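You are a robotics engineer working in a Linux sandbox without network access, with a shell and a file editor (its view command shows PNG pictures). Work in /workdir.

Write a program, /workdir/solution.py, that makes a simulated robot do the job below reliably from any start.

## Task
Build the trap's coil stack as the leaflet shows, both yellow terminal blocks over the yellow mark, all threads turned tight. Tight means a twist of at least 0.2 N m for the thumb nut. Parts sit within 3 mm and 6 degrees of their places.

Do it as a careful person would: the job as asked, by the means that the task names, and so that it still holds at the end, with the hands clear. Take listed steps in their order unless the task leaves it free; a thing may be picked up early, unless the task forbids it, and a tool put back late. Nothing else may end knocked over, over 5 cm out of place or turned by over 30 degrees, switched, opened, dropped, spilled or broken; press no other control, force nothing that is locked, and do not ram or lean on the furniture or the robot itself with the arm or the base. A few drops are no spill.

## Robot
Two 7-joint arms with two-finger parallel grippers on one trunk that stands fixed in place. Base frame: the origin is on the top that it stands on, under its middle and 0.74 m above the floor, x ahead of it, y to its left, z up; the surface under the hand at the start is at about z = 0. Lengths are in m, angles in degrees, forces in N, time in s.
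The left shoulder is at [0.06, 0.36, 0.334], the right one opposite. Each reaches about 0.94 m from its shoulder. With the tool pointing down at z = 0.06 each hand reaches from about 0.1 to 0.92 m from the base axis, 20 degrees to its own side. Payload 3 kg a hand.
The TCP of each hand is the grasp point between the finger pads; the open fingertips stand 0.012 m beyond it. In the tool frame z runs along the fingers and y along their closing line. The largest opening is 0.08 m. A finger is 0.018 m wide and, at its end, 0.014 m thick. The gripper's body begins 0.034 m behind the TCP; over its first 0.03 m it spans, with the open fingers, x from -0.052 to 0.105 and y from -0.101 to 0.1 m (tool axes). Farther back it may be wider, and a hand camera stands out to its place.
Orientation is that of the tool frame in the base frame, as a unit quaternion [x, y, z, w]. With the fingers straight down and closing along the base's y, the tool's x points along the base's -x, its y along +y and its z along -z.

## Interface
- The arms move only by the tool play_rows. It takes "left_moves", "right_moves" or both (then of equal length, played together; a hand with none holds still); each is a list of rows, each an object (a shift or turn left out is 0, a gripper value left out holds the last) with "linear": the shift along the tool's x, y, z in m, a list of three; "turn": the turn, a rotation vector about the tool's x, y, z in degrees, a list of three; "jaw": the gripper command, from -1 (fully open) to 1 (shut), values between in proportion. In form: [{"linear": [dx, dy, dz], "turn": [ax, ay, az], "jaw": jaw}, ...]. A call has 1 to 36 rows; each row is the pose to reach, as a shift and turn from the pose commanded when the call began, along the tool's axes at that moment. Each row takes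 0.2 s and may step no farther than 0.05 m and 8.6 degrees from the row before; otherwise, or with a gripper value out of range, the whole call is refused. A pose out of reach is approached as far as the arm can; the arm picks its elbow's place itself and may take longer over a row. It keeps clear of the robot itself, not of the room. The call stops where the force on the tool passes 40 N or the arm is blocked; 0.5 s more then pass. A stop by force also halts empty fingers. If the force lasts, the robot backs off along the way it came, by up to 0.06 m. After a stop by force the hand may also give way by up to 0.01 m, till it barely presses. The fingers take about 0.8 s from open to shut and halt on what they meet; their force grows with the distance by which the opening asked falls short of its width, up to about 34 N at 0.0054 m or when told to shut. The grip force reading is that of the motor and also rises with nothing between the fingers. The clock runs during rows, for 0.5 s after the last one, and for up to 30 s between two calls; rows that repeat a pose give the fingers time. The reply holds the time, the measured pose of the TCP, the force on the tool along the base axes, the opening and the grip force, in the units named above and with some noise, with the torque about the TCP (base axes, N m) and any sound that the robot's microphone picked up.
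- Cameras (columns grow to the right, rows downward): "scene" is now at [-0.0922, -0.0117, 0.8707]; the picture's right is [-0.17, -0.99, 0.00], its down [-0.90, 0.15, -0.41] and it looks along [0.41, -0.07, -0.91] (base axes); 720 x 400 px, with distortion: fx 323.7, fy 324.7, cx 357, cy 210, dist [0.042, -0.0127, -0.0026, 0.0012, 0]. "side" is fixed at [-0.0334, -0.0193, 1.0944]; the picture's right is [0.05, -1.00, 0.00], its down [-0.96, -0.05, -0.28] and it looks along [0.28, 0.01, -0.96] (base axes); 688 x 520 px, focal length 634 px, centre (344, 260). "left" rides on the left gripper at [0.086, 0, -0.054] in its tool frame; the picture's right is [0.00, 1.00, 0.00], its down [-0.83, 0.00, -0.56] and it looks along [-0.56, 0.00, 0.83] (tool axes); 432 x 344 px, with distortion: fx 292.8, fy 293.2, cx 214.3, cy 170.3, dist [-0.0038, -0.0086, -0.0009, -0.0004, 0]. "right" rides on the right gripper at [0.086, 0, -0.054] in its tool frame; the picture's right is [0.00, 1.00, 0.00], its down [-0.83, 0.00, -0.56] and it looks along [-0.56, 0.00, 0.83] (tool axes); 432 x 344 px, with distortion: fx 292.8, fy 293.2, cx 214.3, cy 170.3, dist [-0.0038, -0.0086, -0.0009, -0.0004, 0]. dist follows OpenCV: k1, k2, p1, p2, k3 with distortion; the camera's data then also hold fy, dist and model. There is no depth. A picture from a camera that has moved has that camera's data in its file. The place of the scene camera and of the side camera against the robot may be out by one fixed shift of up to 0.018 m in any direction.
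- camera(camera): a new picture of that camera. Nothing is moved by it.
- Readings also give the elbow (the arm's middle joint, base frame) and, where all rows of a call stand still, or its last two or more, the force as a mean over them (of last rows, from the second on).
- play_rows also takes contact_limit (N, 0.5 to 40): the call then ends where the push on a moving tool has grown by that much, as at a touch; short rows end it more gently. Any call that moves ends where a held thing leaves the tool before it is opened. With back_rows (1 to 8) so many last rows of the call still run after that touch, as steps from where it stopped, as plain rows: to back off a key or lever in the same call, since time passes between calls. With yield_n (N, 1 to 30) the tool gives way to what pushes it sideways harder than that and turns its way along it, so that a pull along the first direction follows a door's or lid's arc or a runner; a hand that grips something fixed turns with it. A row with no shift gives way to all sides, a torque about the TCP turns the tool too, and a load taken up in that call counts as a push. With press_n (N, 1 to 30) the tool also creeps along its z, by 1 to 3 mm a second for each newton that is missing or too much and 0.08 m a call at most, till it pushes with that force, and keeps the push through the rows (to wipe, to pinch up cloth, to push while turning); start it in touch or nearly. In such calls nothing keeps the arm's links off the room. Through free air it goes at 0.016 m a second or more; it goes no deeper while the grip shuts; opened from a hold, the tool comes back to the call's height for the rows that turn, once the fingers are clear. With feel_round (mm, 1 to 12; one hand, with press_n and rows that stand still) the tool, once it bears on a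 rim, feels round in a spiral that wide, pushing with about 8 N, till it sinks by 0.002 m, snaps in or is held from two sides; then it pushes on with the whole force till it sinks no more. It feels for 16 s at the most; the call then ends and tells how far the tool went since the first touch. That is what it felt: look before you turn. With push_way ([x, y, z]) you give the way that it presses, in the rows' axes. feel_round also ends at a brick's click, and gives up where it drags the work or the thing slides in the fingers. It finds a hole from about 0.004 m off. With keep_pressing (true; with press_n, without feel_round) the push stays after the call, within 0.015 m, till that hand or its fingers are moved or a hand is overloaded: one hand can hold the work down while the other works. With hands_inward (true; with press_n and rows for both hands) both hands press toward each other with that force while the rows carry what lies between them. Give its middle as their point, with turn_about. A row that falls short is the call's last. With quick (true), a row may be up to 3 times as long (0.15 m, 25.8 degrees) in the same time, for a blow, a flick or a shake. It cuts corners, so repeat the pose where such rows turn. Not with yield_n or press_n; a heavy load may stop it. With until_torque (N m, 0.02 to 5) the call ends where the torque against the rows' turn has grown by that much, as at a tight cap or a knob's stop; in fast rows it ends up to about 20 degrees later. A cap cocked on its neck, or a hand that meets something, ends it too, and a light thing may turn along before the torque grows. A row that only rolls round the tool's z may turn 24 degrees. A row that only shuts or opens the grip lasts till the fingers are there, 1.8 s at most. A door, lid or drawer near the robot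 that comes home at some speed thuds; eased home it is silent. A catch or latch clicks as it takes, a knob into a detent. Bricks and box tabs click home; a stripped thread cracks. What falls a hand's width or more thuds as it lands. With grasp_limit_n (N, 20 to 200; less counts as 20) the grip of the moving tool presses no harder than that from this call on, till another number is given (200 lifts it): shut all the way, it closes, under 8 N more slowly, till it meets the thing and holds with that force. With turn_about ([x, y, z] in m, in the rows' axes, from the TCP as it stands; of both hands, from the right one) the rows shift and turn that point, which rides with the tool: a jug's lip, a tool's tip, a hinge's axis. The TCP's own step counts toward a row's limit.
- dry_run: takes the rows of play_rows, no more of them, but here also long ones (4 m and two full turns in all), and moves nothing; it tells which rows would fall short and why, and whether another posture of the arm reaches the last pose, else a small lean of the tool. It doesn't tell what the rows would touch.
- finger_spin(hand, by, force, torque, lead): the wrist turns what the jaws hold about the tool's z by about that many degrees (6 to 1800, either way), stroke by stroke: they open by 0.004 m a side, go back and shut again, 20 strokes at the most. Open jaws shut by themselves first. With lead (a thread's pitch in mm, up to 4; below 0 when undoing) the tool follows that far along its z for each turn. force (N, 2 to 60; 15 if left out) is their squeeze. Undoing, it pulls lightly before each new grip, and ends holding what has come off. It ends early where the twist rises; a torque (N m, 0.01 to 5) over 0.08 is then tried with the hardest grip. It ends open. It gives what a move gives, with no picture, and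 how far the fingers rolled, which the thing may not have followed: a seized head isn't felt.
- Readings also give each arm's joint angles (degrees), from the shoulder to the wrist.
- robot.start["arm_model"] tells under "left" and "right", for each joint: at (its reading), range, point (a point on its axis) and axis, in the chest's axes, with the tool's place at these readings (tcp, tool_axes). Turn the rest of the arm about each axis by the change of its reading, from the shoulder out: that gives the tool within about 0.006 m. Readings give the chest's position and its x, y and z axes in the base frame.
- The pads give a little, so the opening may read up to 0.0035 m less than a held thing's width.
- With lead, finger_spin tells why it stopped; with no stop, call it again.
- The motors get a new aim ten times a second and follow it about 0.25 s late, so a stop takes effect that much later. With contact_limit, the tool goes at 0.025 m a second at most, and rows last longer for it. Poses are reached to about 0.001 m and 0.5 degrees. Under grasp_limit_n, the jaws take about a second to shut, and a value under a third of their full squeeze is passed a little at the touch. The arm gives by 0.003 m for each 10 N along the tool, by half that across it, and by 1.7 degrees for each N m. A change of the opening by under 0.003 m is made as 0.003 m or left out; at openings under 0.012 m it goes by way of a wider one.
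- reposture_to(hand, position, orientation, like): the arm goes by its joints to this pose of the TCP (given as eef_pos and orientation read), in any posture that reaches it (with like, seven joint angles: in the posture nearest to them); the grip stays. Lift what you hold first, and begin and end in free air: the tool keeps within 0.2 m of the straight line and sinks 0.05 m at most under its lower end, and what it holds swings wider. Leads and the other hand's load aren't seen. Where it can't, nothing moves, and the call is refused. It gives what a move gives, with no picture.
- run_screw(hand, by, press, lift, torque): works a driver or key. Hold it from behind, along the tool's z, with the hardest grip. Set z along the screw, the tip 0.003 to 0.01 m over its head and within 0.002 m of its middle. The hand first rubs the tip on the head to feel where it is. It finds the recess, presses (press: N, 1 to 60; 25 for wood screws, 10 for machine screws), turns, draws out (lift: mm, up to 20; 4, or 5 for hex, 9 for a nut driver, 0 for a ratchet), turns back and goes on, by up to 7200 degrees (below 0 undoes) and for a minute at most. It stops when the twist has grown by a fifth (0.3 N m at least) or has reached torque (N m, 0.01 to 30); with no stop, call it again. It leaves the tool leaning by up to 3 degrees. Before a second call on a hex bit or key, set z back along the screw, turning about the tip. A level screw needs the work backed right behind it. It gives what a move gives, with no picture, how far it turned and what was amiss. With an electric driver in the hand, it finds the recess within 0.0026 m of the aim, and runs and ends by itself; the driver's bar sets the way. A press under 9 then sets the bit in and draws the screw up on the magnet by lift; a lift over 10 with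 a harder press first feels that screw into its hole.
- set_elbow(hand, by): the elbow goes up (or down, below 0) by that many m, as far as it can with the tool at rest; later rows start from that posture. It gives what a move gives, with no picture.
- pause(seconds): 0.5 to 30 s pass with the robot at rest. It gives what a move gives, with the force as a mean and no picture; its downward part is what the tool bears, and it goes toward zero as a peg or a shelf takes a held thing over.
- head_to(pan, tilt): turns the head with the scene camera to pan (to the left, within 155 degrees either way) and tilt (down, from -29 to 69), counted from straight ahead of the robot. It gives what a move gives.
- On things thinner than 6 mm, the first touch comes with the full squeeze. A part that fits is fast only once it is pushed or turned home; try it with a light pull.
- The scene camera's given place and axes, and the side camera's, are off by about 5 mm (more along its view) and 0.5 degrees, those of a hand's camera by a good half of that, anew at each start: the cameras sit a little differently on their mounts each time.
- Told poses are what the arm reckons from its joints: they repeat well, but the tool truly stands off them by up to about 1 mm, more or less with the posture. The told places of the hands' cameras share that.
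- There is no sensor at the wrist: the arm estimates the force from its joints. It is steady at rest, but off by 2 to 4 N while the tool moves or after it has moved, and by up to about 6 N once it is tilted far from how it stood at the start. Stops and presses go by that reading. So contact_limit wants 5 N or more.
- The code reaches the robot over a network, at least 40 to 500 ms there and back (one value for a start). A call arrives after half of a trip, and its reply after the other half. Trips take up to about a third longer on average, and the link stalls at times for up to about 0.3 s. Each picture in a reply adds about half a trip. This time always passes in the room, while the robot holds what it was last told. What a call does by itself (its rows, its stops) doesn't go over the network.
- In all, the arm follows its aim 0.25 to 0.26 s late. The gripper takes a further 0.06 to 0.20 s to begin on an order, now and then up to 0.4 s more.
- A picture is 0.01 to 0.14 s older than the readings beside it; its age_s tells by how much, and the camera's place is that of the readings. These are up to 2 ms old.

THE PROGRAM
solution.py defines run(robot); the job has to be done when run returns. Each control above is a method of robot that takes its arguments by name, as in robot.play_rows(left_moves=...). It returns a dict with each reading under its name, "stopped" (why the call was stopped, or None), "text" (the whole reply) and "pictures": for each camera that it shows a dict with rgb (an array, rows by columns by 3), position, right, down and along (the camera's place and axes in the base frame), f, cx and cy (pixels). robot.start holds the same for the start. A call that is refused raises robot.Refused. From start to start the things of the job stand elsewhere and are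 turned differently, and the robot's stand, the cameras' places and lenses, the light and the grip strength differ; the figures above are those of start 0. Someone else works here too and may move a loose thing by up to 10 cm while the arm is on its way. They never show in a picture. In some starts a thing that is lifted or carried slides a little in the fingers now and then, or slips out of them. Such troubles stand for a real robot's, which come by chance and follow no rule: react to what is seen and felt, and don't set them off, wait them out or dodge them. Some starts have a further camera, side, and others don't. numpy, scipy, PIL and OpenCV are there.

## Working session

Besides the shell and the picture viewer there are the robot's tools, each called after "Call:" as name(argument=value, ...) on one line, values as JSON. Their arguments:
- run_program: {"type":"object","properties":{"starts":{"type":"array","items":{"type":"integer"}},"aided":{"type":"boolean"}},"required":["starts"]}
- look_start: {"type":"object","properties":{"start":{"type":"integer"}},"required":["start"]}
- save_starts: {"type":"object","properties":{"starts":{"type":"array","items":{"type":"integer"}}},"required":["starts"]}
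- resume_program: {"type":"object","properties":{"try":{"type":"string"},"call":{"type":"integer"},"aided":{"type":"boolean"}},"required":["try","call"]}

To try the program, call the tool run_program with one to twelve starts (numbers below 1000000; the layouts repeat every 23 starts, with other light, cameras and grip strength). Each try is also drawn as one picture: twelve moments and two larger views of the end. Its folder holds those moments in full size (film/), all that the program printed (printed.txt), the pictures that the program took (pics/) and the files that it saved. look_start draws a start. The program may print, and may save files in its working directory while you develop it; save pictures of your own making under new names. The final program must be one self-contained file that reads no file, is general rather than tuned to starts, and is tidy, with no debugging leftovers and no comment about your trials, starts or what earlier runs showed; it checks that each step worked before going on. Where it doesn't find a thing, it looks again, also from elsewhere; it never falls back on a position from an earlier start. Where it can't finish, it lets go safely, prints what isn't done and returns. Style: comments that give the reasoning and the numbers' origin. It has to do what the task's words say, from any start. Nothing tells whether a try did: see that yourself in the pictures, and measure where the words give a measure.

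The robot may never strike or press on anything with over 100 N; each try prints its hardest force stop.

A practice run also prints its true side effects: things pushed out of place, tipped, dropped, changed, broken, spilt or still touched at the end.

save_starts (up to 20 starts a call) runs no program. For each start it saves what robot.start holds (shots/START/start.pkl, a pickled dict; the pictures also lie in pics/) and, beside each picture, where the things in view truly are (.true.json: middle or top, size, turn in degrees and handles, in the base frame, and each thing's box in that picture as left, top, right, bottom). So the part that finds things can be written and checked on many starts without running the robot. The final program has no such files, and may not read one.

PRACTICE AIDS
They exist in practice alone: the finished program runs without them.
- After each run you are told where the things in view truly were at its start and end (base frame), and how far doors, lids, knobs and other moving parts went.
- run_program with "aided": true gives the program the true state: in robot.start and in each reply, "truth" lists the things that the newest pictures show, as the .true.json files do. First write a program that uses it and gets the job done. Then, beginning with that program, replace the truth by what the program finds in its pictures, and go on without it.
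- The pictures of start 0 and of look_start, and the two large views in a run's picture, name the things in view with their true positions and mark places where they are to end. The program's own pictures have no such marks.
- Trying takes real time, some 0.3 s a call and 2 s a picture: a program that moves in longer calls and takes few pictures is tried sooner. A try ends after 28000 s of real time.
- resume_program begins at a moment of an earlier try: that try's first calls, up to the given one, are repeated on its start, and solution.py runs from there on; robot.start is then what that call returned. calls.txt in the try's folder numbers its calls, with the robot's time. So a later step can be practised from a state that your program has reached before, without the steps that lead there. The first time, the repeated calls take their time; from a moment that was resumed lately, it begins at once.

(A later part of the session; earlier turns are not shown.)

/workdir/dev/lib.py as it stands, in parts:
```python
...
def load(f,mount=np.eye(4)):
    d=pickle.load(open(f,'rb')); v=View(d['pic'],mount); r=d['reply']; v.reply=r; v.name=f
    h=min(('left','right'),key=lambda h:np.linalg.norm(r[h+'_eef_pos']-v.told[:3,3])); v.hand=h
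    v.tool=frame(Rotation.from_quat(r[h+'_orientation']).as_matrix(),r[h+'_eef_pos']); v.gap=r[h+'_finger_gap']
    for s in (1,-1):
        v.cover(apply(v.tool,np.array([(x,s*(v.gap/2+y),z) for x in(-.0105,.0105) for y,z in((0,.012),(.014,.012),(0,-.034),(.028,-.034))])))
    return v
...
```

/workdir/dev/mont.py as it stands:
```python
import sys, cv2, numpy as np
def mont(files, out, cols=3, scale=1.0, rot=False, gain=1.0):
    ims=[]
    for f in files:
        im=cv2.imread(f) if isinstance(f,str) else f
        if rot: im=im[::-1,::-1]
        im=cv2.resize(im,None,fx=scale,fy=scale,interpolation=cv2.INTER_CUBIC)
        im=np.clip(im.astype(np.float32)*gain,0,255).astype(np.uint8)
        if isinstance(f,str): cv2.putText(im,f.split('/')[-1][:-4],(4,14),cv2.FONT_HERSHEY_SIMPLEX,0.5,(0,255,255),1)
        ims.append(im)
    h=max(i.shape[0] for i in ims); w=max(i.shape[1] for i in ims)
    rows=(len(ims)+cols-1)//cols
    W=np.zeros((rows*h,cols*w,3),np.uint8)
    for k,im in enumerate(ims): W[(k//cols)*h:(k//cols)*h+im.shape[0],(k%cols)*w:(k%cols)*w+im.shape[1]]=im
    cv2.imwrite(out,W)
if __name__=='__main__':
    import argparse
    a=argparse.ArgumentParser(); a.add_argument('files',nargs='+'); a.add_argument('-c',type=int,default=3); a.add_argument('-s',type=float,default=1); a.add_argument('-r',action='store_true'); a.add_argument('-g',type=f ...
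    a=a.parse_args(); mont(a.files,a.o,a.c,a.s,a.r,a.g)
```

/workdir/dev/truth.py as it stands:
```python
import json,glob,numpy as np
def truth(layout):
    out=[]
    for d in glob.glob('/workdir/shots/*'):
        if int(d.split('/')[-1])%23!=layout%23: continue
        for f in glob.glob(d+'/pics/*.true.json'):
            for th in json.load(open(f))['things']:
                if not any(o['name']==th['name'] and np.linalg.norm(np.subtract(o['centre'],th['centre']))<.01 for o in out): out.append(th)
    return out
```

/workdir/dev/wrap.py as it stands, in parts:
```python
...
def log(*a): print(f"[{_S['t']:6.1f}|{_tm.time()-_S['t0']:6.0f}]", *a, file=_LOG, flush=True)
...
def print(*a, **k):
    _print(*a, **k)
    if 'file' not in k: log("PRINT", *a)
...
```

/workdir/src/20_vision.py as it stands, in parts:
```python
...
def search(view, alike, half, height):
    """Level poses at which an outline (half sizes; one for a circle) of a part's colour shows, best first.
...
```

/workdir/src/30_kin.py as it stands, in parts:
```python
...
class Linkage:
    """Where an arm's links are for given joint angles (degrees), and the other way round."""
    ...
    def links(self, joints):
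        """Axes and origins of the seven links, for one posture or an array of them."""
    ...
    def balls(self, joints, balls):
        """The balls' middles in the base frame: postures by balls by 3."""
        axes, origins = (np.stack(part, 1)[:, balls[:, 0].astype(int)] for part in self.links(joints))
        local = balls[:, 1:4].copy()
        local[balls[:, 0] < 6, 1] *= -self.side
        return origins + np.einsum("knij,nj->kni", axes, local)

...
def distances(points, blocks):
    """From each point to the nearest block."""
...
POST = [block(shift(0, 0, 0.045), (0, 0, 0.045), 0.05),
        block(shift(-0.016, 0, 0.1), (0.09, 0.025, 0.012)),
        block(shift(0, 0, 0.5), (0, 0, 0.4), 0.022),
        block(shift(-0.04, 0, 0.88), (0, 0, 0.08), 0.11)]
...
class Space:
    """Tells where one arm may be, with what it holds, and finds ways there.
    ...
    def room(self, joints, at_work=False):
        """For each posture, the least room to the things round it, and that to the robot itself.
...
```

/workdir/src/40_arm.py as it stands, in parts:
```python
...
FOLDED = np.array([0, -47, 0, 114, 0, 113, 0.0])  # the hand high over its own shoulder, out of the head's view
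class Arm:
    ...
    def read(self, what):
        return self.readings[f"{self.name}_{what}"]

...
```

```bash
cd /workdir/dev && cat > t_dq2.py <<'E'
from lib import *
import re
rows=[]
for f in sorted(glob.glob('/workdir/runs/019*/log.txt')+glob.glob('/workdir/runs/02*/log.txt')):
    last={}; h=None; L=open(f).read().split('\n')
    for i,l in enumerate(L):
        m=re.search(r'#\d+ (repost|play_r|finger) (\w) ',l)
        if m: h=m[2]
        if m and m[1]!='repost': last[h]=None if 'contact' in l or True else None
        m=re.search(r'repost (\w) .*dq=([\d.]+) q=\[([^\]]*)\]',l)
        if m:
            q=np.array(m[3].split(),float)
            if last.get(m[1]) is not None and float(m[2])<12: rows.append((f.split('/')[-2],m[1],float(m[2]),last[m[1]],q))
            last[m[1]]=q if float(m[2])<5 else None
        m=re.search(r'REFUSED.*\[([^\]]*)\] -> \[([^\]]*)\]',l)
        if m: rows.append((f.split('/')[-2],h,-1,np.array(m[1].split(),float),np.array(m[2].split(),float)))
K=Linkage(-1)
def feat(a,b):
    path=np.linspace(a,b,41); ax,o=K.links(path); tr=o[6]
    d=tr[-1]-tr[0]; t=np.clip((tr-tr[0])@d/(d@d+1e-9),0,1); dev=np.linalg.norm(tr-tr[0]-t[:,None]*d,axis=1).max()
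    sink=tr[[0,-1],2].min()-tr[:,2].min()
    tilt=np.degrees(np.arccos(-ax[6][:,2,2]))
    sp=Space(K,[],[],.04); B=K.balls(path,sp.hand); r=sp.hand[:,4]; link=sp.hand[:,0]
    post=[(distances(B[:,link>=1],[p])-r[link>=1]).min() for p in POST]
    th,it=sp.room(path)
    w=np.hypot(*(o[4]-K.shoulder)[:,:2].T)
    return np.r_[dev*1e3,sink*1e3,tilt.max(),np.array(post)*1e3,it.min()*1e3,w.min()*1e3,np.abs(a-b).max(),tr[:,2].min()*1e3]
F=np.array([feat(r[3],r[4]) for r in rows]); ok=np.array([r[2]>=0 for r in rows])
names='dev sink tilt foot plate bar head self wrist span zmin'.split()
print(names); print(ok.sum()); print(np.percentile(F[ok],[0,1,5,50,95,99,100],axis=0).round(0))
seen=set()
for r,f in zip(rows,F):
    if r[2]<0 and tuple(r[4]) not in seen: seen.add(tuple(r[4])); print(r[0][9:],r[3].astype(int),r[4].astype(int),f.round(0).astype(int))
E
python t_dq2.py
```

```text
['dev', 'sink', 'tilt', 'foot', 'plate', 'bar', 'head', 'self', 'wrist', 'span', 'zmin']
475
[[  0.   0.  nan  12.  21.  12.   8.  17.  43.   8.  59.]
 [  1.   0.  nan  61.  31.  13.  96.  24. 146.   9.  76.]
 [  2.   0.  nan 105.  76.  31. 144.  53. 146.  13.  83.]
 [ 19.   0.  nan 289. 256. 143. 177. 147. 330.  43. 196.]
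 [105.   2.  nan 368. 367. 249. 248. 196. 576. 168. 447.]
 [135.  13.  nan 381. 379. 256. 296. 219. 669. 243. 545.]
 [143.  26.  nan 414. 413. 273. 375. 227. 689. 244. 843.]]
117 [ 41  24  16  98 -12  80 -42] [ 62  43  28  70 -20  72 -90] [ 26   0  21 335 304  61 196  13 572  48 239]
118 [   4    1   -2  158  -56    3 -103] [  15   20  -62  152 -134  -25  -59] [ 45   7  20 367 355 251 230  85 303  78  81]
118 [   4    1   -2  158  -56    3 -103] [   6   19  -87  150 -144  -30  -68] [105  32  20 370 355 253 230  80 303  88 106]
123 [ -18   20  -57  151 -137  -24  -39] [-23 -19  11 159 -33  18 -49] [ 90   1  29 362 361 208 178  93 286 104  82]
123 [ -19   13  -47  141 -123  -10  -38] [-24 -22  16 154 -26  25 -49] [ 86   0  35 360 358 190 166 122 301  97 131]
123 [ -19   13  -47  141 -123  -10  -38] [-16   2  -9 136 -67   9 -42] [ 43   0  39 374 371 257 275 135 394  56 131]
126 [  7  11  76 139 -79  67  89] [ 41  35  23 125 -50  -1  18] [ 35   0  55 138 102  17 166  73 400  71  85]
126 [  -2   12  -54  157 -150  -18  -25] [ 15   1 -20 160 -72   4 -14] [ 42   2  18 371 368 253 239  68 291  78  81]
126 [   3    8  -41  150 -121   -3  -28] [ 33  -9  14 163   5  26  -3] [127   0  24 210 177 146 179 105 275 126 110]
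127 [ 49 -12  16 139  18  76  26] [ 34 -76   1 135   7 118   1] [ 75   0  26 200 168  63  82 171   7  64 271]
127 [ 83 -65   1 141 -22  86  71] [ 11 -53  83 125  55  74  68] [ 90   0  30 188 166 -30  11 119 101  82 269]
127 [ 83 -65  17 130 -15  81  75] [ 58 -62  44 132  14  71  60] [ 18   0  45 392 399  32   2 169 137  29 533]
127 [  88    7   34  121   -5   53 -175] [ 131   18  -19  139   14   25 -183] [ 25   0   5  63  33  17 108 108 403  53  87]
127 [  88    7   34  121   -5   53 -175] [ 100    6   19  138    2   41 -172] [  5   0   6 126  68  45 108 165 407  17 167]
127 [ 122   -1   12  148   16   44 -186] [ 129   17  -17  140   13   24 -167] [ 17   0  15  49  25  14 145 104 355  29  89]
127 [ 122    2   13  144   29   48 -184] [ 122    1   -4  124   12   41 -174] [ 20   0  24 152  91  51 105 169 377  20 160]
127 [ 122    2   13  144   29   48 -184] [ 128    2  -13  136   29   42 -162] [ 12   0  24 133  84  38 125 169 377  26 160]
127 [ 122    2   13  144   29   48 -184] [ 125   17  -14  140   10   24 -195] [ 17   0  24  61  27   7 145 121 377  27  87]
127 [ 127    4   -8  122    5   39 -197] [ 131   23  -21  126   14   48 -183] [ 15   0  15  83  62  19 111  87 463  19  95]
127 [ 136   34    1  111   -7   37 -198] [ 126   16   -8  118   13   30 -168] [ 13   0  17 252 213  49 129 178 500  30  73]
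127 [ 133   32    4  111  -10   39 -197] [ 134   24  -25  127   21   48 -175] [ 19   5  16  63  54  19 151  76 463  31  82]
127 [ 152   33  -13   94    9   38 -176] [ 128   23  -18  127    7   47 -192] [ 47   0  16  79  56  14 151  99 463  33  87]
127 [ 148   14   -4  126   -5   46 -170] [ 123   22  -11  128   -1   45 -199] [ 22   0  15  84  52  16 148 107 458  29  86]
127 [ 124   38   16  101  -17   51 -195] [ 118   36   -2  102   -5   58 -198] [ 12   4  17 191 152  24 198  59 571  18  85]
127 [ 119   31   22  101  -16   59 -195] [ 150   28  -43  127   37   51 -172] [ 41  11  18  52  59  39 155  72 464  65  83]
127 [ 155   26  -23  120   20   70 -176] [119  20  -5 131 -15  40 -37] [  7   2  33  67  34  20 149 100 444 139  87]
127 [125  11   4 143  -2  51 -35] [116  18   5 125   4  46 -28] [  7   0  25  96  40  48 145 154 384  18  95]
127 [125  11   4 143  -2  51 -35] [118  21  -5 129 -10  43 -27] [ 10   0  25  62  31  14 145  99 384  14  88]
127 [125  11   4 143  -2  51 -35] [115  25   7 125  -7  31 -29] [  6   1  25  90  36  47 145 140 384  20  87]
127 [122  13   3 140  -4  41 -29] [ 64 -21  55 137  34  48  34] [ 11   0  14  85  37  73 133 159 379  63  97]
127 [110   6  14 138   8  42 -14] [ 58 -24  61 136  40  49  41] [  4   0  16 152  93  73 131 168 382  55 165]
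127 [108  -2  14 136  16  42  10] [ 57 -28  61 135  44  48  53] [  9   0  20 197 153  75 126 174 377  51 246]
127 [  5 -53 108 134  71  53  96] [ 78 -78  12 132  -6  90  49] [136   0  40  62  24  55  51 108  93  96  90]
127 [  5 -53 108 134  71  53  96] [  7 -46  95 129  60  48  79] [  6   0  14  62  24  52 237  81 428  17  90]
127 [ 14 -49 103 125  74  50  64] [ 10 -39  87 127  70  61  56] [  8   0  23 188 129  32 182 118 445  16 178]
127 [-11 -18  31 148  73  14  38] [-67  12  57 157 149 -19  19] [106   0  43 364 364 183 161  79 306  76  87]
127 [-65  11  54 156 151 -19  69] [-17  -6  31 158  77  12  59] [ 65   0  26 371 368 214 189  85 302  74  90]
127 [ 69 -57  58 115 -13 114  68] [ 48 -64  20 138 -13 109  81] [ 49   0  58 383 389   7  33 158 163  38 528]
127 [ 69 -57  58 115 -13 114  68] [ 62 -37  52 111 -13 106  70] [  7   0  58 398 402  75  83 189 379  20 547]
127 [ 65 -47  56 117 -17 107  70] [ 63 -45  52 131 -18 102  68] [  5   0  56 346 322  23 149 166 350  14 469]
127 [ 21 -32  23 138  89  34  20] [  7  23  57 147 135 -27 -17] [119   0  68 138 105 144 141 110 310  61  85]
133 [-101    8   56  160  155  -17   54] [-65 -24  68 164 113  22  -2] [ 69   0  32 361 356 125 158  59 269  56  88]
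133 [-101    8   56  160  155  -17   54] [-75 -25  72 164 141   1  14] [ 25   0  33 362 357 134 170  51 269  40  88]
133 [-101    8   56  160  155  -17   54] [-81 -20  86 145 151 -17  49] [ 54   0  35 370 365 149 175  59 289  30  88]
133 [-101    8   56  160  155  -17   54] [-78  -7  62 150 126   8  18] [ 48   0  38 385 379 247 224  59 289  36  88]
134 [ 32  -9  27 162  10  26 -31] [  40  -77   16  136   31  100 -164] [107   0  23 147 112  19  48 123 113 133 143]
134 [  16  -24  117  116   64   94 -138] [ -14  -65  103  127   73   80 -194] [ 76   0  52  34  29  22 200  52 463  56  86]
134 [  27  -36   97  121   28   83 -150] [  61  -64   15  106   54  120 -148] [ 92   0  31 214 159 116  11 199 136  82 234]
134 [  27  -36   97  121   28   83 -150] [  36  -42   66  119   27   96 -141] [ 12   0  25 214 159  47 139 199 419  31 234]
134 [100 -29  64 102  47  74 -68] [ 81 -77   6 126  47  90 -74] [118   0  54 404 410 154  50 199  71  58 553]
134 [100 -29  64 102  47  74 -68] [ 68 -21  49 101  47  76 -68] [ 50   0  35 396 399 139  28 225 399  32 553]
134 [-74   8  48 159 158 -17 -20] [-16   4  27 156  79   6 -54] [ 67   2  21 375 371 254 230  54 295  79  85]
134 [-64   6  46 156 137 -10 -23] [-11   2  26 155  69   9 -55] [ 51   0  23 374 370 239 216 103 313  68  96]/workdir/dev/t_dq2.py:22: RuntimeWarning: invalid value encountered in arccos
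  tilt=np.degrees(np.arccos(-ax[6][:,2,2]))
```

```bash
cd /workdir/dev && cat >> t_dq2.py <<'E'
print('-----')
def feat2(a,b):
    path=np.linspace(a,b,21); ax,o=K.links(path)
    sp=Space(K,[],[],.04); B=K.balls(path,sp.hand); r=sp.hand[:,4]; link=sp.hand[:,0]
    d=distances(B,[POST[2]])-r; h=distances(B,[POST[3]])-r
    # least distance of link axes to the post's axis
    def seg(p,q):
        P=p[:,None]+(q-p)[:,None]*np.linspace(0,1,15)[:,None]; k=np.hypot(P[...,0],P[...,1]); i=np.unravel_index(k.argmin(),k.shape); return [k.min(),P[i][2]]
    return np.r_[[d[:,link==k].min() for k in range(2,7)],seg(o[0],o[3])[0],seg(o[3],o[4]),seg(o[4],o[6])]*1e3
G=np.array([feat2(r[3],r[4]) for r in rows])
print('links 2..6 to bar; upper axis; fore axis,z; hand axis,z')
for i in np.argsort(G[:,6])[:60]:
    r=rows[i]; print('ok ' if ok[i] else 'REF',r[0][9:],r[3].astype(int),r[4].astype(int),G[i].round(0).astype(int))
E
python t_dq2.py 2>/dev/null | sed -n '/-----/,$p'
```

```text
-----
links 2..6 to bar; upper axis; fore axis,z; hand axis,z
ok  134 [  29  -25  106  117   75   91 -131] [ -14  -65  102  129   76   81 -182] [222  52  13  45  18 285  49 341  90 311]
REF 134 [  16  -24  117  116   64   94 -138] [ -14  -65  103  127   73   80 -194] [222  59  22  53  28 285  61 339  99 308]
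REF 127 [ 121   18   10  123   11   29 -202] [ 125   17  -14  140   10   24 -195] [183  16   7  31  69 211  78 340  84 294]
REF 127 [ 122    2   13  144   29   48 -184] [ 125   17  -14  140   10   24 -195] [183  16   7  31  69 211  78 340  84 294]
REF 127 [ 127    4   -8  122    5   39 -197] [ 125   17  -14  140   10   24 -195] [183  16   7  31  69 211  78 340  84 294]
REF 127 [ 110   11    6  120   13   30 -201] [ 125   17  -14  140   10   24 -195] [183  15   7  31  69 211  78 340  84 294]
ok  127 [ -6 -55 103 122  60  62   8] [-14 -56 110 126  70  56   7] [220  72  29  55  74 283  83 337 106 297]
REF 127 [ 122   -1   12  148   16   44 -186] [ 129   17  -17  140   13   24 -167] [186  24  14  35  45 216  85 341  91 296]
REF 127 [ 122    2   13  144   29   48 -184] [ 129   17  -17  140   13   24 -167] [186  24  14  35  45 216  85 341  91 296]
REF 127 [ 148   14   -4  126   -5   46 -170] [ 128   23  -18  127    7   47 -192] [167  14  51  87  89 194  85 411 128 310]
REF 127 [ 152   33  -13   94    9   38 -176] [ 128   23  -18  127    7   47 -192] [167  14  51  87  89 194  85 411 128 310]
REF 127 [ 148   19  -17  125   11   43 -172] [ 128   23  -18  127    7   47 -192] [167  14  51  87  89 194  85 411 128 310]
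REF 127 [ 156   15   -5  118  -14   54 -160] [ 128   23  -18  127    7   47 -192] [167  14  51  87  89 194  85 411 128 310]
REF 127 [  88    7   34  121   -5   53 -175] [ 131   18  -19  139   14   25 -183] [185  25  17  39  68 215  86 340  94 294]
REF 127 [ 112   17   10  133   10   40 -172] [ 131   18  -19  139   14   25 -183] [179  25  17  39  68 208  86 340  94 294]
REF 127 [ 122   -1   12  148   16   44 -186] [ 131   18  -19  139   14   25 -183] [185  25  17  39  63 215  86 340  94 294]
REF 127 [ 137   28    7  112   -1   35 -203] [ 134   24  -25  127   21   48 -175] [171  19  49  80  70 201  86 411 126 310]
REF 127 [ 149   22  -16  112   14   42 -190] [ 134   24  -25  127   21   48 -175] [171  19  49  80  70 201  86 411 126 310]
REF 127 [ 133   32    4  111  -10   39 -197] [ 134   24  -25  127   21   48 -175] [164  19  49  80  70 201  86 411 126 310]
REF 127 [ 152   33  -13   94    9   38 -176] [ 134   24  -25  127   21   48 -175] [171  19  49  80  70 201  86 411 126 310]
REF 127 [ 136   34    1  111   -7   37 -198] [ 131   23  -21  126   14   48 -183] [165  19  57  90  96 199  89 416 134 317]
REF 127 [ 127    4   -8  122    5   39 -197] [ 131   23  -21  126   14   48 -183] [171  19  57  90  96 199  89 416 134 317]
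REF 127 [ 139   16  -22  107   13   44 -204] [ 131   23  -21  126   14   48 -183] [171  19  57  90  96 199  89 416 134 317]
REF 127 [ 124   38   16  101  -17   51 -195] [ 123   22  -11  128   -1   45 -199] [138  16  55  91  93 184  90 411 132 308]
REF 127 [ 131   22   -4  116   -6   54 -205] [ 123   22  -11  128   -1   45 -199] [166  16  55  91  93 192  90 411 132 308]
REF 127 [ 148   14   -4  126   -5   46 -170] [ 123   22  -11  128   -1   45 -199] [166  16  55  91  93 192  90 411 132 308]
REF 127 [122  13   3 140  -4  41 -29] [118  21  -5 129 -10  43 -27] [166  14  55  93  45 190  90 413 132 309]
REF 127 [131  -3  14 151   3  52 -38] [118  21  -5 129 -10  43 -27] [166  14  55  93  46 190  90 413 132 309]
REF 127 [125  11   4 143  -2  51 -35] [118  21  -5 129 -10  43 -27] [166  14  55  93  42 190  90 413 132 309]
REF 127 [ 155   26  -23  120   20   70 -176] [ 150   28  -43  127   37   51 -172] [187  39  46  72  53 228  94 393 123 316]
REF 127 [ 119   31   22  101  -16   59 -195] [ 150   28  -43  127   37   51 -172] [147  39  46  72  53 192  94 393 123 316]
REF 127 [ 149    8   -7  121    9   66 -185] [ 150   28  -43  127   37   51 -172] [187  39  46  72  53 228  94 393 123 316]
REF 127 [ 149  -15  -15  128   19   59 -179] [ 150   28  -43  127   37   51 -172] [187  39  46  72  53 228  94 393 123 316]
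REF 127 [ 155   26  -23  120   20   70 -176] [119  20  -5 131 -15  40 -37] [170  20  53  91  55 196  96 413 130 307]
REF 127 [122  22   6 130  -3  42 -63] [119  20  -5 131 -15  40 -37] [170  20  53  91  55 196  96 413 130 307]
REF 127 [125  11   4 143  -2  51 -35] [119  20  -5 131 -15  40 -37] [170  20  53  91  44 196  96 413 130 307]
REF 127 [ 122    2   13  144   29   48 -184] [ 128    2  -13  136   29   42 -162] [236  44  38  54  67 277  99 466 115 417]
REF 127 [ 14 -49 103 125  74  50  64] [ 10 -39  87 127  70  61  56] [276 102  32  43  66 338 100 482 109 466]
REF 127 [ 124   38   16  101  -17   51 -195] [ 118   36   -2  102   -5   58 -198] [123  24 125 209 209 147 109 475 246 311]
REF 127 [ 122    2   13  144   29   48 -184] [ 122    1   -4  124   12   41 -174] [240  51  79 106 143 283 116 539 156 496]
REF 127 [  88    7   34  121   -5   53 -175] [ 100    6   19  138    2   41 -172] [216  45  59  84  85 253 118 436 136 380]
ok  126 [  6  13  78 138 -80  70  89] [ 19  24  37 124 -63  35  63] [252  85  14  46 118 304 122 416 126 399]
ok  126 [  2  31  80 137 -73  36  63] [  14   58   72  136 -110   55   98] [284 150  12  15  40 343 123 278 123 278]
REF 126 [  7  11  76 139 -79  67  89] [ 41  35  23 125 -50  -1  18] [211  83  17  45 116 283 123 412 127 395]
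ok  127 [ 22 -45  84 124  22  73  17] [ -6 -55 103 122  60  62   8] [246 109  65  85  49 309 124 386 138 293]
REF 127 [ 136   34    1  111   -7   37 -198] [ 126   16   -8  118   13   30 -168] [166  49 107 150 194 212 125 497 196 409]
REF 127 [  5 -53 108 134  71  53  96] [  7 -46  95 129  60  48  79] [278 128  52  55  67 339 125 413 129 403]
ok  127 [ 81 -62  50 165  19  76 -80] [  96    7   26  121   -4   53 -176] [216  49 101 109  38 253 129 531 143 283]
REF 127 [ 83 -65   1 141 -22  86  71] [ 11 -53  83 125  55  74  68] [297 145  52   9 -30 349 129 480  11 497]
REF 127 [ 83 -65  17 130 -15  81  75] [ 11 -53  83 125  55  74  68] [297 145  55  64  30 349 129 480  73 596]
REF 127 [ 38 -53  70 120  42  73  74] [ 11 -53  83 125  55  74  68] [297 145  55  64  54 349 129 480 132 476]
REF 127 [125  11   4 143  -2  51 -35] [116  18   5 125   4  46 -28] [177  48 109 133  87 206 129 463 186 340]
ok  127 [ 116   17    5  133   12   40 -173] [ 128   -1    6  148   16   45 -186] [181  51  86 110 100 211 130 425 163 321]
REF 127 [125  11   4 143  -2  51 -35] [115  25   7 125  -7  31 -29] [153  47 111 133  87 180 131 441 188  95]
REF 127 [  5 -53 108 134  71  53  96] [ 78 -78  12 132  -6  90  49] [284 161  62  55  58 341 139 297  97 548]
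REF 117 [ 45   0  32 120 -40  83 -75] [ 62  43  28  70 -20  72 -90] [142  61  23 133 161 184 140 564 183 529]
REF 127 [108  -2  14 136  16  42  10] [ 57 -28  61 135  44  48  53] [253  81  75  80  88 301 141 489 152 486]
ok  127 [ 87 -16  39 143  32  60  30] [  6 -55 108 134  72  55  96] [289 158  67  59  65 344 144 291 134 157]
REF 127 [122  13   3 140  -4  41 -29] [ 64 -21  55 137  34  48  34] [199  73  75  82  79 235 144 469 152 461]
REF 127 [110   6  14 138   8  42 -14] [ 58 -24  61 136  40  49  41] [221  73  80  86  88 261 146 471 157 467]
```

```bash
cd /workdir/dev && python t_dq.py 2>/dev/null | grep -v "^REF" | cut -c1-200; cat > t_dq3.py <<'E'
from lib import *
rows=pickle.load(open('/tmp/rows.pkl','rb')); K=Linkage(-1)
out=[]
for r in rows:
    if r[2]>=0 and r[0]>'016':
        ax,o=K.links(r[3]); w=np.hypot(*(o[4]-K.shoulder)[:2])
        if (w<0.2 or r[3][1]<-60) and not (np.abs(r[3][1:]-FOLDED[1:]).max()<1): out.append((round(w*1e3),r[2],r[3].astype(int),r[0]))
for o in sorted(out,key=lambda x:x[0]): print(*o)
E
python t_dq3.py
```

```text
4047 118 [ 1.     4.    22.372 57.958]
013_start0 r 24.0 [   9.   -1.   39.  152.    1.   29. -134.] [ 47.   1.  27. 145.  -1.  34. -12.] [ 0.335  0.077 22.     0.104  0.144]
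013_start2 r 85.5 [ 59.  21.   2. 119.  -1.  39.  61.] [ 51.  15.  22. 126. -13.  45. -35.] [ 0.5    0.14  55.     0.11   0.189]
013_start3 r 16.1 [ 20. -12.  30. 164.  14.  27. -53.] [ 44.  31.   9. 115.  -8.  35. -41.] [ 0.269  0.09  10.     0.102  0.117]
013_start4 l 12.5 [  6.  -1.  45. 164.   4.  17. -43.] [ 39.   9.  16. 123.  -3.  49. -18.] [ 0.268  0.041 10.     0.056  0.1  ]
013_start4 r 12.5 [ 17.   3. -14. 149. -79.  13. -16.] [ 28.  -2.  20. 139.  -0.  43.  17.] [ 0.352  0.051 25.     0.099  0.119]
014_start0 r 26.7 [   6.   -1.   41.  152.    1.   29. -133.] [ 47.   1.  26. 145.  -1.  34. -12.] [ 0.335  0.074 22.     0.104  0.144]
014_start0 r 24.4 [  9.  -1. -32. 169.  -4.  12.  11.] [ 21.  -2.  26. 138.   1.  45. -20.] [0.237 0.037 5.    0.042 0.094]
014_start1 l 23.5 [ 43.  -1.   4. 152.   0.  30. -43.] [  -6.   -3.   -1.  149.   -0.   34. -128.] [ 0.335  0.105 22.     0.104  0.144]
014_start1 l 13.9 [  54.   -0.    1.  149.    0.   31. -110.] [109.   8. -77. 147.  39.  29. -27.] [ 0.351  0.107 25.     0.113  0.148]
014_start10 l 57.8 [ 74. -96.  30. 133.  59. 112.  49.] [ -8. -77.  87. 126.  78.  85. -14.] [0.259 0.175 3.    0.137 0.193]
014_start10 l 92.0 [ 58. -84.  28. 141.  27.  79. -62.] [ 38. -30.  17. 168.  12.  69. -34.] [ 0.185  0.167 15.     0.044  0.172]
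014_start10 l 44.3 [ 86. -75.  19. 128.  -3.  86. -25.] [ 58. -84.  28. 141.  27.  79. -62.] [ 0.146  0.157 24.     0.069  0.177]
014_start11 l 16.3 [ 45.   1.  10. 135.  -0.  45. -50.] [  34.    2.   38.  164.   -5.   14. -117.] [ 0.414  0.14  39.     0.137  0.169]
014_start12 r 44.7 [  0. -35.   0. 105.   0. 110. -45.] None [ 0.219  0.142 20.     0.137  0.205]
014_start12 r 40.8 [  0. -35.   0. 105.   0. 110. -45.] [  0. -35.   0. 105.   0. 110. -45.] [ 0.219  0.142 20.     0.137  0.205]
014_start12 r 35.3 [  0. -35.   0. 105.   0. 110. -45.] [  0. -35.   0. 105.   0. 110. -45.] [ 0.219  0.142 20.     0.137  0.205]
014_start12 r 30.5 [  0. -35.   0. 105.   0. 110. -45.] [  0. -35.   0. 105.   0. 110. -45.] [ 0.219  0.142 20.     0.137  0.205]
014_start13 r 17.2 [ 25.  -0.  22. 152.   0.  29.  47.] [ 19.   5.  48. 147.  -9.  16.  58.] [ 0.336  0.093 22.     0.098  0.144]
014_start4 l 14.8 [  3.  -2.  48. 164.   4.  17. -43.] [ 36.   9.  19. 123.  -4.  49. -18.] [ 0.268  0.039 10.     0.06   0.098]
014_start4 r 13.4 [-44.   2.   9. 126.  -0.  52. -35.] [  -9.    9.    2.  117.   -0.   54. -156.] [ 0.447  0.143 48.     0.137  0.181]
014_start4 r 22.7 [ -31.   27.    1.   91.   -0.   62. -180.] [  -8.   10.    5.  116.   -1.   54. -182.] [ 0.595  0.11  29.     0.137  0.218]
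014_start4 r 22.8 [ -31.   27.    1.   91.   -0.   62. -180.] [ -31.   27.    1.   91.   -0.   62. -180.] [ 0.595  0.11  29.     0.137  0.218]
014_start4 r 23.3 [ -31.   27.    1.   91.   -0.   62. -180.] [ -31.   27.    1.   91.   -0.   62. -180.] [ 0.595  0.11  29.     0.137  0.218]
014_start4 l 13.7 [ 57.  -1.  11. 130.   0.  51.  68.] [ 21.  14.  54. 130. -17.  55.  -6.] [ 0.427  0.144 44.     0.065  0.164]
014_start4 r 42.9 [ -35.   27.    6.   91.   -3.   62. -179.] [  17.    1.    2.  115.    0.   64. -101.] [ 0.594  0.109 30.     0.137  0.217]
014_start4 r 50.9 [-14.  14.   3. 113.  -1.  64. -83.] [ -35.   27.    6.   91.   -3.   62. -179.] [ 0.513  0.134 61.     0.137  0.196]
014_start4 r 44.7 [-18.  -0. -15. 117.   8.  45. -85.] [-14.  14.   3. 113.  -1.  64. -83.] [ 0.462  0.129 57.     0.137  0.196]
014_start4 r 31.2 [ 61.   1.  -5. 129.  34.  43.  92.] [ 30.   2.  45. 125.  25.  62.  61.] [ 0.435  0.127 27.     0.137  0.191]
014_start4 r 22.4 [ -27.   27.   -4.   91.    2.   62. -182.] [  -8.   10.    5.  116.   -1.   54. -182.] [ 0.595  0.11  27.     0.137  0.219]
014_start4 r 23.2 [ -31.   27.    1.   91.   -0.   62. -180.] [ -27.   27.   -4.   91.    2.   62. -182.] [ 0.595  0.11  29.     0.137  0.218]
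014_start4 r 23.5 [ -31.   27.    1.   91.   -0.   62. -180.] [ -31.   27.    1.   91.   -0.   62. -180.] [ 0.595  0.11  29.     0.137  0.218]
014_start4 r 12.3 [ 61.   1.  -5. 129.  34.  43.  92.] [ 38.  18.   9. 104.  -3.  58. -11.] [ 0.435  0.127 27.     0.137  0.191]
014_start4 r 14.3 [ -0.  -2.  18. 132.  34.  47.  85.] [ 34.  -7.  12. 133.  -5.  79. -13.] [ 0.419  0.129 34.     0.137  0.187]
014_start4 r 16.4 [  0.   2. -36. 126.   2.  52. -36.] [ -5. -14.  -4. 144.  -1.  50. -38.] [ 0.446  0.117 48.     0.137  0.182]
014_start4 r 31.2 [ 61.   1.  -5. 129.  34.  43.  92.] [ 30.   2.  45. 125.  25.  62.  61.] [ 0.435  0.127 27.     0.137  0.191]
014_start4 r 16.7 [  0.   2. -36. 126.   2.  52. -36.] [ -5. -14.  -4. 144.  -1.  50. -38.] [ 0.446  0.117 48.     0.137  0.182]
014_start5 r 22.3 [ 55.  -1.  -8. 152.  -0.  29.  47.] [ 49.  -4.  15. 153.  -6.  34. -21.] [ 0.335  0.101 22.     0.105  0.144]
015_start1 r 23.7 [ 30.   1.  -5. 138.   5.  65. -92.] [  29.    2.   44.  130.   -2.   49. -191.] [ 0.402  0.158 36.     0.135  0.167]
015_start1 r 12.4 [ 81.   1.  -5. 149. 118.  29.  35.] [ 43. -16.  13. 137.  62.  49.  30.] [ 0.351  0.085 25.     0.054  0.171]
015_start1 r 47.3 [ 47. -83.  28. 167.  16.  44. -49.] [ 51. -53.  34. 170.  27.  38. -44.] [0.134 0.162 7.    0.078 0.107]
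015_start1 r 23.7 [ -6. -57.  15. 129.   9.  82.   4.] [ -5. -30.  -9. 138. -19. 100. -19.] [ 0.158  0.156 42.     0.105  0.181]
015_start1 l 12.5 [ 37.   2.  36. 152. -34.  77. -92.] [  95.  -24.  -32.  165.  -24.   58. -185.] [ 0.336  0.12  22.     0.027  0.125]
015_start12 r 13.5 [ 37.  -3.   0. 154.  57.  62.  32.] [ 11.  14.  43. 152.  13.  43.  -7.] [ 0.324  0.157 20.     0.125  0.163]
015_start12 r 13.3 [ 46.  -3.  -0. 149.  38.  57.  37.] [ 19.  15.  61. 140.  86.   1.  70.] [ 0.349  0.156 25.     0.129  0.165]
015_start4 l 21.2 [ 69.   1.  10. 148. 139.  22.  26.] [ 41.   6.  33. 145.  29.  15. -60.] [ 0.356  0.072 25.     0.042  0.167]
015_start4 l 13.7 [-30.   2. -17. 145.   2.  83.   1.] [  9.   2.   7. 146.  71.  52.  13.] [ 0.372  0.164 29.     0.127  0.155]
016_start3 l 13.0 [ 28.   2.  39. 134.  -1.  45.  68.] [  43.   12.   20.  126.   -6.   43. -173.] [ 0.419  0.108 40.     0.073  0.169]
016_start3 l 21.1 [ 41. -96.  49. 171.  31.  61. -31.] [  0. -60.   0. 125.   0. 115.   0.] [0.173 0.139 3.    0.05  0.068]
018_start11 l 21.8 [ 55.  93.  65.  19. -15.  98.  71.] [ 53.  64.  31.  53.   2.  76. -35.] [0.712 0.016 6.    0.057 0.051]
019_start116 r 26.4 [ 33.   4.  35. 141. -13.  38. -20.] [ 32.  13.  41. 150. -25.  21.  22.] [ 0.392  0.102 33.     0.06   0.154]
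019_start116 l 13.2 [ 13.  -2.  34. 152.   2.  30. -44.] [ -4.  -4.  -3. 150.  -0.  34.  53.] [ 0.335  0.085 22.     0.109  0.144]
019_start118 r 15.8 [  3.  -1. -23. 166. 125.  -1.  54.] [ -84.   20.   60.  151.  136.  -25. -120.] [0.256 0.02  8.    0.046 0.072]
019_start118 r 38.0 [ 22.   0. -47. 162. 148.  -3.  38.] [  3.  -1. -23. 166. 125.  -1.  54.] [ 0.28   0.014 12.     0.049  0.049]
019_start127 r 42.7 [ 45. -79.  16. 154.   9.  73.  45.] [ 32. -51.  21. 171.  11.  60.  26.] [ 0.104  0.172 20.     0.094  0.145]
019_start127 r 25.0 [ 45. -79.   8.  83.  11. 126.  41.] [ 38. -54.  70. 120.  43.  73.  74.] [0.356 0.114 4.    0.137 0.228]
019_start127 l 13.6 [ 95.  -2.  28. 136.  17.  42.  10.] [109.   6.  15. 138.   8.  42. -14.] [ 0.405  0.117 38.     0.087  0.175]
019_start127 l 47.5 [ 92. -90.  32. 168.  10.  51.  38.] [ 84. -85.  73. 166.  25.  51.  49.] [0.136 0.16  6.    0.086 0.097]
019_start127 l 24.5 [111. -86. -19. 134. -76.  95.  87.] [ 92. -90.  32. 168.  10.  51.  38.] [ 0.158  0.168 13.     0.137  0.143]
019_start127 l 14.2 [ 44.   1.   9. 144.  -7.  30.  58.] [-16.   7.  16. 156.  80.  -4.  57.] [ 0.376  0.101 30.     0.137  0.152]
019_start127 l 31.0 [ 30. -16.  15. 154.   6.  42. -50.] [ 21.  26.  54. 142. -45.  30. -82.] [ 0.311  0.139 20.     0.137  0.143]
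019_start127 r 44.1 [ 50.  19.   6. 110.  -3.  51.  57.] [ 52.  34.  27. 114. -25.  37.  -9.] [ 0.531  0.131 62.     0.137  0.199]
019_start127 r 32.6 [ 25. -53.  13.  69. -28. 112. -10.] [ 38. -13.   9.  91. -15.  77.  20.] [ 0.205  0.084 18.     0.137  0.222]
019_start127 r 13.5 [ 59. -70.  57. 115.  -6. 112.  56.] [-14. -56. 110. 126.  70.  56.   7.] [ 0.411  0.154 18.     0.137  0.192]
019_start127 r 29.7 [ 63. -93.  -3. 133.  24.  81.  74.] [ 74. -74.  41. 150.  16. 114.  98.] [0.138 0.161 6.    0.137 0.182]
019_start133 r 30.0 [ 62.   5. -32. 141.  32.  43.   8.] [ 68.  26. -72. 156.  34.  37.  22.] [ 0.392  0.114 33.     0.113  0.174]
019_start134 l 60.0 [  50.  -92.   22.  170.   11.   59. -175.] [ -20.  -73.   22.  167.   13.   37. -155.] [0.095 0.15  4.    0.074 0.094]
019_start134 l 174.5 [ 131.  -96.   16.  155.  -35.  102. -152.] [ 106.  -81.   -5.  166.  -26.   77. -143.] [0.095 0.172 3.    0.137 0.122]
019_start134 l 24.3 [ 42.  -1.   7. 153.   0.  28. -87.] [ 19.  -2.  16. 153.  34.  18. -72.] [ 0.33   0.098 21.     0.101  0.142]
019_start135 l 12.6 [ 19.   3. -17. 145.  52.  16. 103.] [ 17.   6.  -2. 135.   0.  39.  74.] [ 0.372  0.056 16.     0.137  0.175]
019_start135 l 12.2 [ 18.   3. -17. 145.  52.  16. 103.] [  3.   5.  -2. 136.   0.  39.   1.] [ 0.372  0.056 16.     0.137  0.175]
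79 0.5 [ 106  -81   -5  166  -26   77 -143] 019_start134
81 0.5 [  0 -60   0 125   0 115   0] 016_start1
81 0.1 [  0 -60   0 125   0 115   0] 016_start1
81 0.6 [  0 -60   0 125   0 115   0] 016_start11
81 0.2 [  0 -60   0 125   0 115   0] 016_start11
81 0.1 [  0 -60   0 125   0 115   0] 016_start18
81 0.3 [  0 -60   0 125   0 115   0] 016_start18
81 0.3 [  0 -60   0 125   0 115   0] 016_start18
81 0.2 [  0 -60   0 125   0 115   0] 016_start18
81 0.2 [  0 -60   0 125   0 115   0] 016_start18
81 0.2 [  0 -60   0 125   0 115   0] 016_start3
81 0.6 [  0 -60   0 125   0 115   0] 016_start3
81 0.3 [  0 -60   0 125   0 115   0] 016_start3
81 0.3 [  0 -60   0 125   0 115   0] 016_start3
81 0.2 [  0 -60   0 125   0 115   0] 016_start3
95 60.0 [  50  -92   22  170   11   59 -175] 019_start134
95 174.5 [ 131  -96   16  155  -35  102 -152] 019_start134
101 4.6 [ 88 -65  -1 141 -25  87  74] 019_start127
104 42.7 [ 45 -79  16 154   9  73  45] 019_start127
109 0.5 [  0 -60 -10 125   0 115   0] 017_start11
109 0.6 [  0 -60  10 125   0 115   0] 017_start11
121 0.3 [  0 -55   0 125   0 110   0] 017_start11
124 0.2 [  0 -50   0 115   0 115   0] 017_start11
129 0.4 [ -5 -57 -12 122  -2 121   3] 016_start18
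131 0.2 [  0 -60   0 140   0 100   0] 017_start11
136 47.5 [ 92 -90  32 168  10  51  38] 019_start127
138 29.7 [ 63 -93  -3 133  24  81  74] 019_start127
141 2.0 [ -20  -73   22  167   13   37 -155] 019_start134
145 6.5 [ 77 -67  19 131 -10  80  70] 019_start127
148 1.0 [  0 -45   0 110   0 115 -45] 017_start11
155 2.2 [ 71 -28  -7  75  -4 101 -32] 019_start134
156 2.7 [ 99 -48  17  75 -18 111 -28] 019_start134
157 0.2 [  0 -60   0 155   0  85   0] 017_start11
158 24.5 [111 -86 -19 134 -76  95  87] 019_start127
158 1.0 [ 65  67 159 131  12 163 -23] 019_start134
161 0.3 [  0 -50   0 125   0 105   0] 017_start11
162 2.1 [ 62  68 158 151  28 127 -60] 019_start134
165 0.5 [  6 -47  -2 119   0 113   9] 016_start1
166 2.0 [ -33  -67   24  163   24   56 -138] 019_start134
173 1.3 [  2 -68  27 161  32  85 -58] 016_start18
173 21.1 [ 41 -96  49 171  31  61 -31] 016_start3
189 0.3 [ 32 -51  21 171  11  60  26] 019_start127
190 0.5 [ -1 -50  10 132 -10  86  -2] 016_start18
196 0.3 [  7 -42   0 116   0 110   9] 016_start11
196 0.3 [-24 -41   3 113  -2 105   0] 018_start11
199 0.3 [  0 -45   0 125   0 100   0] 017_start11
199 0.3 [  0 -45   0 125   0 115   0] 017_start11
203 6.9 [ 35 -86  49 165  11  66 -29] 016_start3
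205 1.8 [ 71 -75  43 162  27  87 -40] 019_start127
219 2.4 [ 12 -71  66 171  48  94 -38] 016_start18
220 1.8 [ 33 -75  69 171  49  95 -47] 016_start3
228 2.0 [ 81 -62  50 165  19  76 -80] 019_start127
232 1.1 [ 74 -74  41 150  16 114  98] 019_start127
248 0.9 [ 84 -85  73 166  25  51  49] 019_start127
356 25.0 [ 45 -79   8  83  11 126  41] 019_start127
358 1.5 [ 62 -77  16  83  -9 126  51] 019_start127
411 13.5 [ 59 -70  57 115  -6 112  56] 019_start127
454 3.5 [ -14  -65  102  129   76   81 -182] 019_start134
```

```bash
cd /workdir/dev && cat > t_dq4.py <<'E'
from lib import *
import re
from scipy.stats import spearmanr
rows=[]
for f in sorted(glob.glob('/workdir/runs/01[5-9]*/log.txt')):
    for l in open(f):
        m=re.search(r'repost (\w) .*dq=([\d.]+) q=\[([^\]]*)\]',l)
        if m and 'stopped' not in l: rows.append((float(m[2]),np.array(m[3].split(),float)))
K=Linkage(-1)
def null(q):
    ax,o=K.links(q); piv=np.array([ax[i][:,(2,1)[i%2]] for i in range(7)]); Jm=np.vstack([np.cross(piv,o[6]-np.array(o)).T,piv.T*.3])
    u,s,v=np.linalg.svd(Jm); n=v[-1]/np.abs(v[-1]).max()
    # elbow's speed, and its height's
    ve=np.cross(piv[:3],o[3]-o[0]).T@n[:3]
    return np.r_[np.abs(n),np.linalg.norm(ve),abs(ve[2]),s[-1]]
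N=np.array([null(r[1]) for r in rows]); dq=np.array([r[0] for r in rows]); Q=np.array([r[1] for r in rows])
print(len(dq),[round(spearmanr(N[:,k],dq)[0],2) for k in range(10)],[round(spearmanr(np.abs(Q[:,k]),dq)[0],2) for k in range(7)])
for i in np.argsort(-dq)[:45]: print(dq[i],Q[i].astype(int),N[i].round(2))
E
python t_dq4.py
```

```text
1818 [np.float64(-0.25), np.float64(0.18), np.float64(0.27), np.float64(0.22), np.float64(-0.09), np.float64(0.21), np.float64(-0.35), np.float64(-0.35), np.float64(0.14), np.float64(-0.36)] [np.float64(0.36), np.float64(-0.33), np.float64(0.34), np.float64(0.23), np.float64(0.32), np.float64(-0.33), np.float64(0.38)]
174.5 [ 131  -96   16  155  -35  102 -152] [1.   0.32 0.04 0.1  0.43 0.57 0.7  0.34 0.1  0.17]
60.0 [  50  -92   22  170   11   59 -175] [0.74 0.28 0.44 0.04 1.   0.16 0.79 0.29 0.1  0.15]
47.5 [ 92 -90  32 168  10  51  38] [0.6  0.36 0.39 0.03 1.   0.12 0.75 0.25 0.13 0.16]
47.3 [ 47 -83  28 167  16  44 -49] [0.57 0.28 0.41 0.05 1.   0.18 0.73 0.23 0.1  0.16]
38.0 [ 22   0 -47 162 148  -3  38] [1.   0.   1.   0.   0.   0.   0.   0.   0.   0.01]
32.6 [ 25 -53  13  69 -28 112 -10] [1.   0.21 0.36 0.09 0.91 0.34 0.54 0.18 0.04 0.08]
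29.7 [ 63 -93  -3 133  24  81  74] [1.   0.07 0.19 0.08 0.75 0.37 0.7  0.3  0.02 0.16]
25.0 [ 45 -79   8  83  11 126  41] [1.   0.13 0.62 0.05 0.6  0.17 0.82 0.25 0.03 0.11]
24.5 [111 -86 -19 134 -76  95  87] [1.   0.33 0.2  0.05 0.56 0.9  0.19 0.31 0.1  0.17]
24.3 [ 42  -1   7 153   0  28 -87] [0.99 0.   1.   0.   0.04 0.   0.03 0.01 0.   0.1 ]
23.7 [ -6 -57  15 129   9  82   4] [1.   0.22 0.4  0.03 0.67 0.12 0.65 0.26 0.06 0.16]
23.7 [ 30   1  -5 138   5  65 -92] [1.   0.   1.   0.   0.02 0.   0.01 0.01 0.   0.16]
21.8 [ 55  93  65  19 -15  98  71] [0.1  0.18 1.   0.02 1.   0.03 0.14 0.02 0.02 0.02]
21.2 [ 69   1  10 148 139  22  26] [1.   0.   1.   0.   0.01 0.01 0.02 0.01 0.   0.07]
21.1 [ 41 -96  49 171  31  61 -31] [0.64 0.68 0.41 0.1  1.   0.49 0.79 0.33 0.24 0.14]
15.8 [  3  -1 -23 166 125  -1  54] [0.98 0.   1.   0.02 0.05 0.02 0.07 0.01 0.   0.02]
14.2 [ 44   1   9 144  -7  30  58] [1.   0.   1.   0.   0.03 0.   0.02 0.01 0.   0.1 ]
13.7 [-30   2 -17 145   2  83   1] [1.   0.01 1.   0.   0.03 0.   0.03 0.01 0.   0.16]
13.6 [ 95  -2  28 136  17  42  10] [1.   0.02 1.   0.   0.06 0.01 0.04 0.01 0.   0.12]
13.5 [ 37  -3   0 154  57  62  32] [1.   0.   1.   0.01 0.04 0.04 0.02 0.02 0.   0.16]
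13.5 [ 59 -70  57 115  -6 112  56] [0.68 1.   0.17 0.03 0.56 0.11 0.93 0.34 0.27 0.15]
13.3 [ 46  -3   0 149  38  57  37] [1.   0.   1.   0.01 0.05 0.03 0.04 0.02 0.   0.16]
13.2 [ 13  -2  34 152   2  30 -44] [0.99 0.02 1.   0.   0.08 0.   0.06 0.01 0.   0.08]
13.0 [ 28   2  39 134  -1  45  68] [1.   0.03 1.   0.   0.06 0.   0.05 0.01 0.   0.11]
12.6 [ 19   3 -17 145  52  16 103] [1.   0.02 1.   0.01 0.1  0.04 0.07 0.02 0.   0.06]
12.5 [ 37   2  36 152 -34  77 -92] [1.   0.03 1.   0.   0.03 0.02 0.03 0.01 0.   0.12]
12.4 [ 81   1  -5 149 118  29  35] [1.   0.   1.   0.   0.   0.01 0.01 0.01 0.   0.09]
12.2 [ 18   3 -17 145  52  16 103] [1.   0.02 1.   0.01 0.1  0.04 0.07 0.02 0.   0.06]
11.8 [  -9    3   10  145  -52   17 -101] [1.   0.01 1.   0.01 0.09 0.04 0.06 0.02 0.   0.06]
11.6 [ 148   35  -11  111    4   37 -206] [0.98 0.11 1.   0.01 0.98 0.04 0.64 0.17 0.02 0.13]
11.3 [   8   -1   39  152    1   29 -134] [0.99 0.01 1.   0.   0.05 0.   0.03 0.01 0.   0.08]
11.2 [ 31   1 -55 147  12  82   7] [1.   0.03 1.   0.   0.02 0.01 0.02 0.01 0.   0.09]
11.0 [ 161   35  -24   94   19   39 -182] [0.83 0.22 1.   0.05 0.9  0.15 0.52 0.14 0.03 0.12]
10.9 [ 45  -1   9 149   0  31  24] [1.   0.   1.   0.   0.03 0.   0.02 0.01 0.   0.11]
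10.5 [-34   1  41 153 -30  37 -73] [1.   0.02 0.99 0.   0.04 0.01 0.03 0.01 0.   0.08]
9.6 [ 23   4   3 139 -10  55  44] [1.   0.   1.   0.   0.08 0.01 0.06 0.02 0.   0.16]
9.5 [  27   -1   20  152    0   29 -133] [0.99 0.01 1.   0.   0.04 0.   0.03 0.01 0.   0.09]
9.1 [-50   1 -23 146   9  82   6] [1.   0.01 1.   0.   0.01 0.   0.01 0.01 0.   0.15]
9.0 [ 13  -2   9 151 -22  78 -15] [1.   0.01 1.   0.   0.03 0.01 0.03 0.01 0.   0.17]
8.7 [-43   1  64 163 112   2  18] [1.   0.05 0.98 0.02 0.07 0.05 0.1  0.02 0.   0.01]
8.7 [ 49 -51  43  76 -28 113  10] [0.96 0.73 0.45 0.11 1.   0.44 0.69 0.24 0.13 0.09]
8.5 [  13    2  -11  158  -56    3 -103] [1.   0.   0.98 0.02 0.11 0.03 0.08 0.01 0.   0.03]
8.5 [  1   1 -20 167  45  53  11] [1.   0.01 0.99 0.   0.02 0.01 0.01 0.01 0.   0.11]
8.4 [ 34   3  26 129  -2  48   1] [0.99 0.03 1.   0.   0.08 0.   0.06 0.02 0.   0.13]
8.3 [ 16   1   2 143  -1  54  48] [1.   0.   1.   0.   0.02 0.   0.02 0.01 0.   0.16]
```

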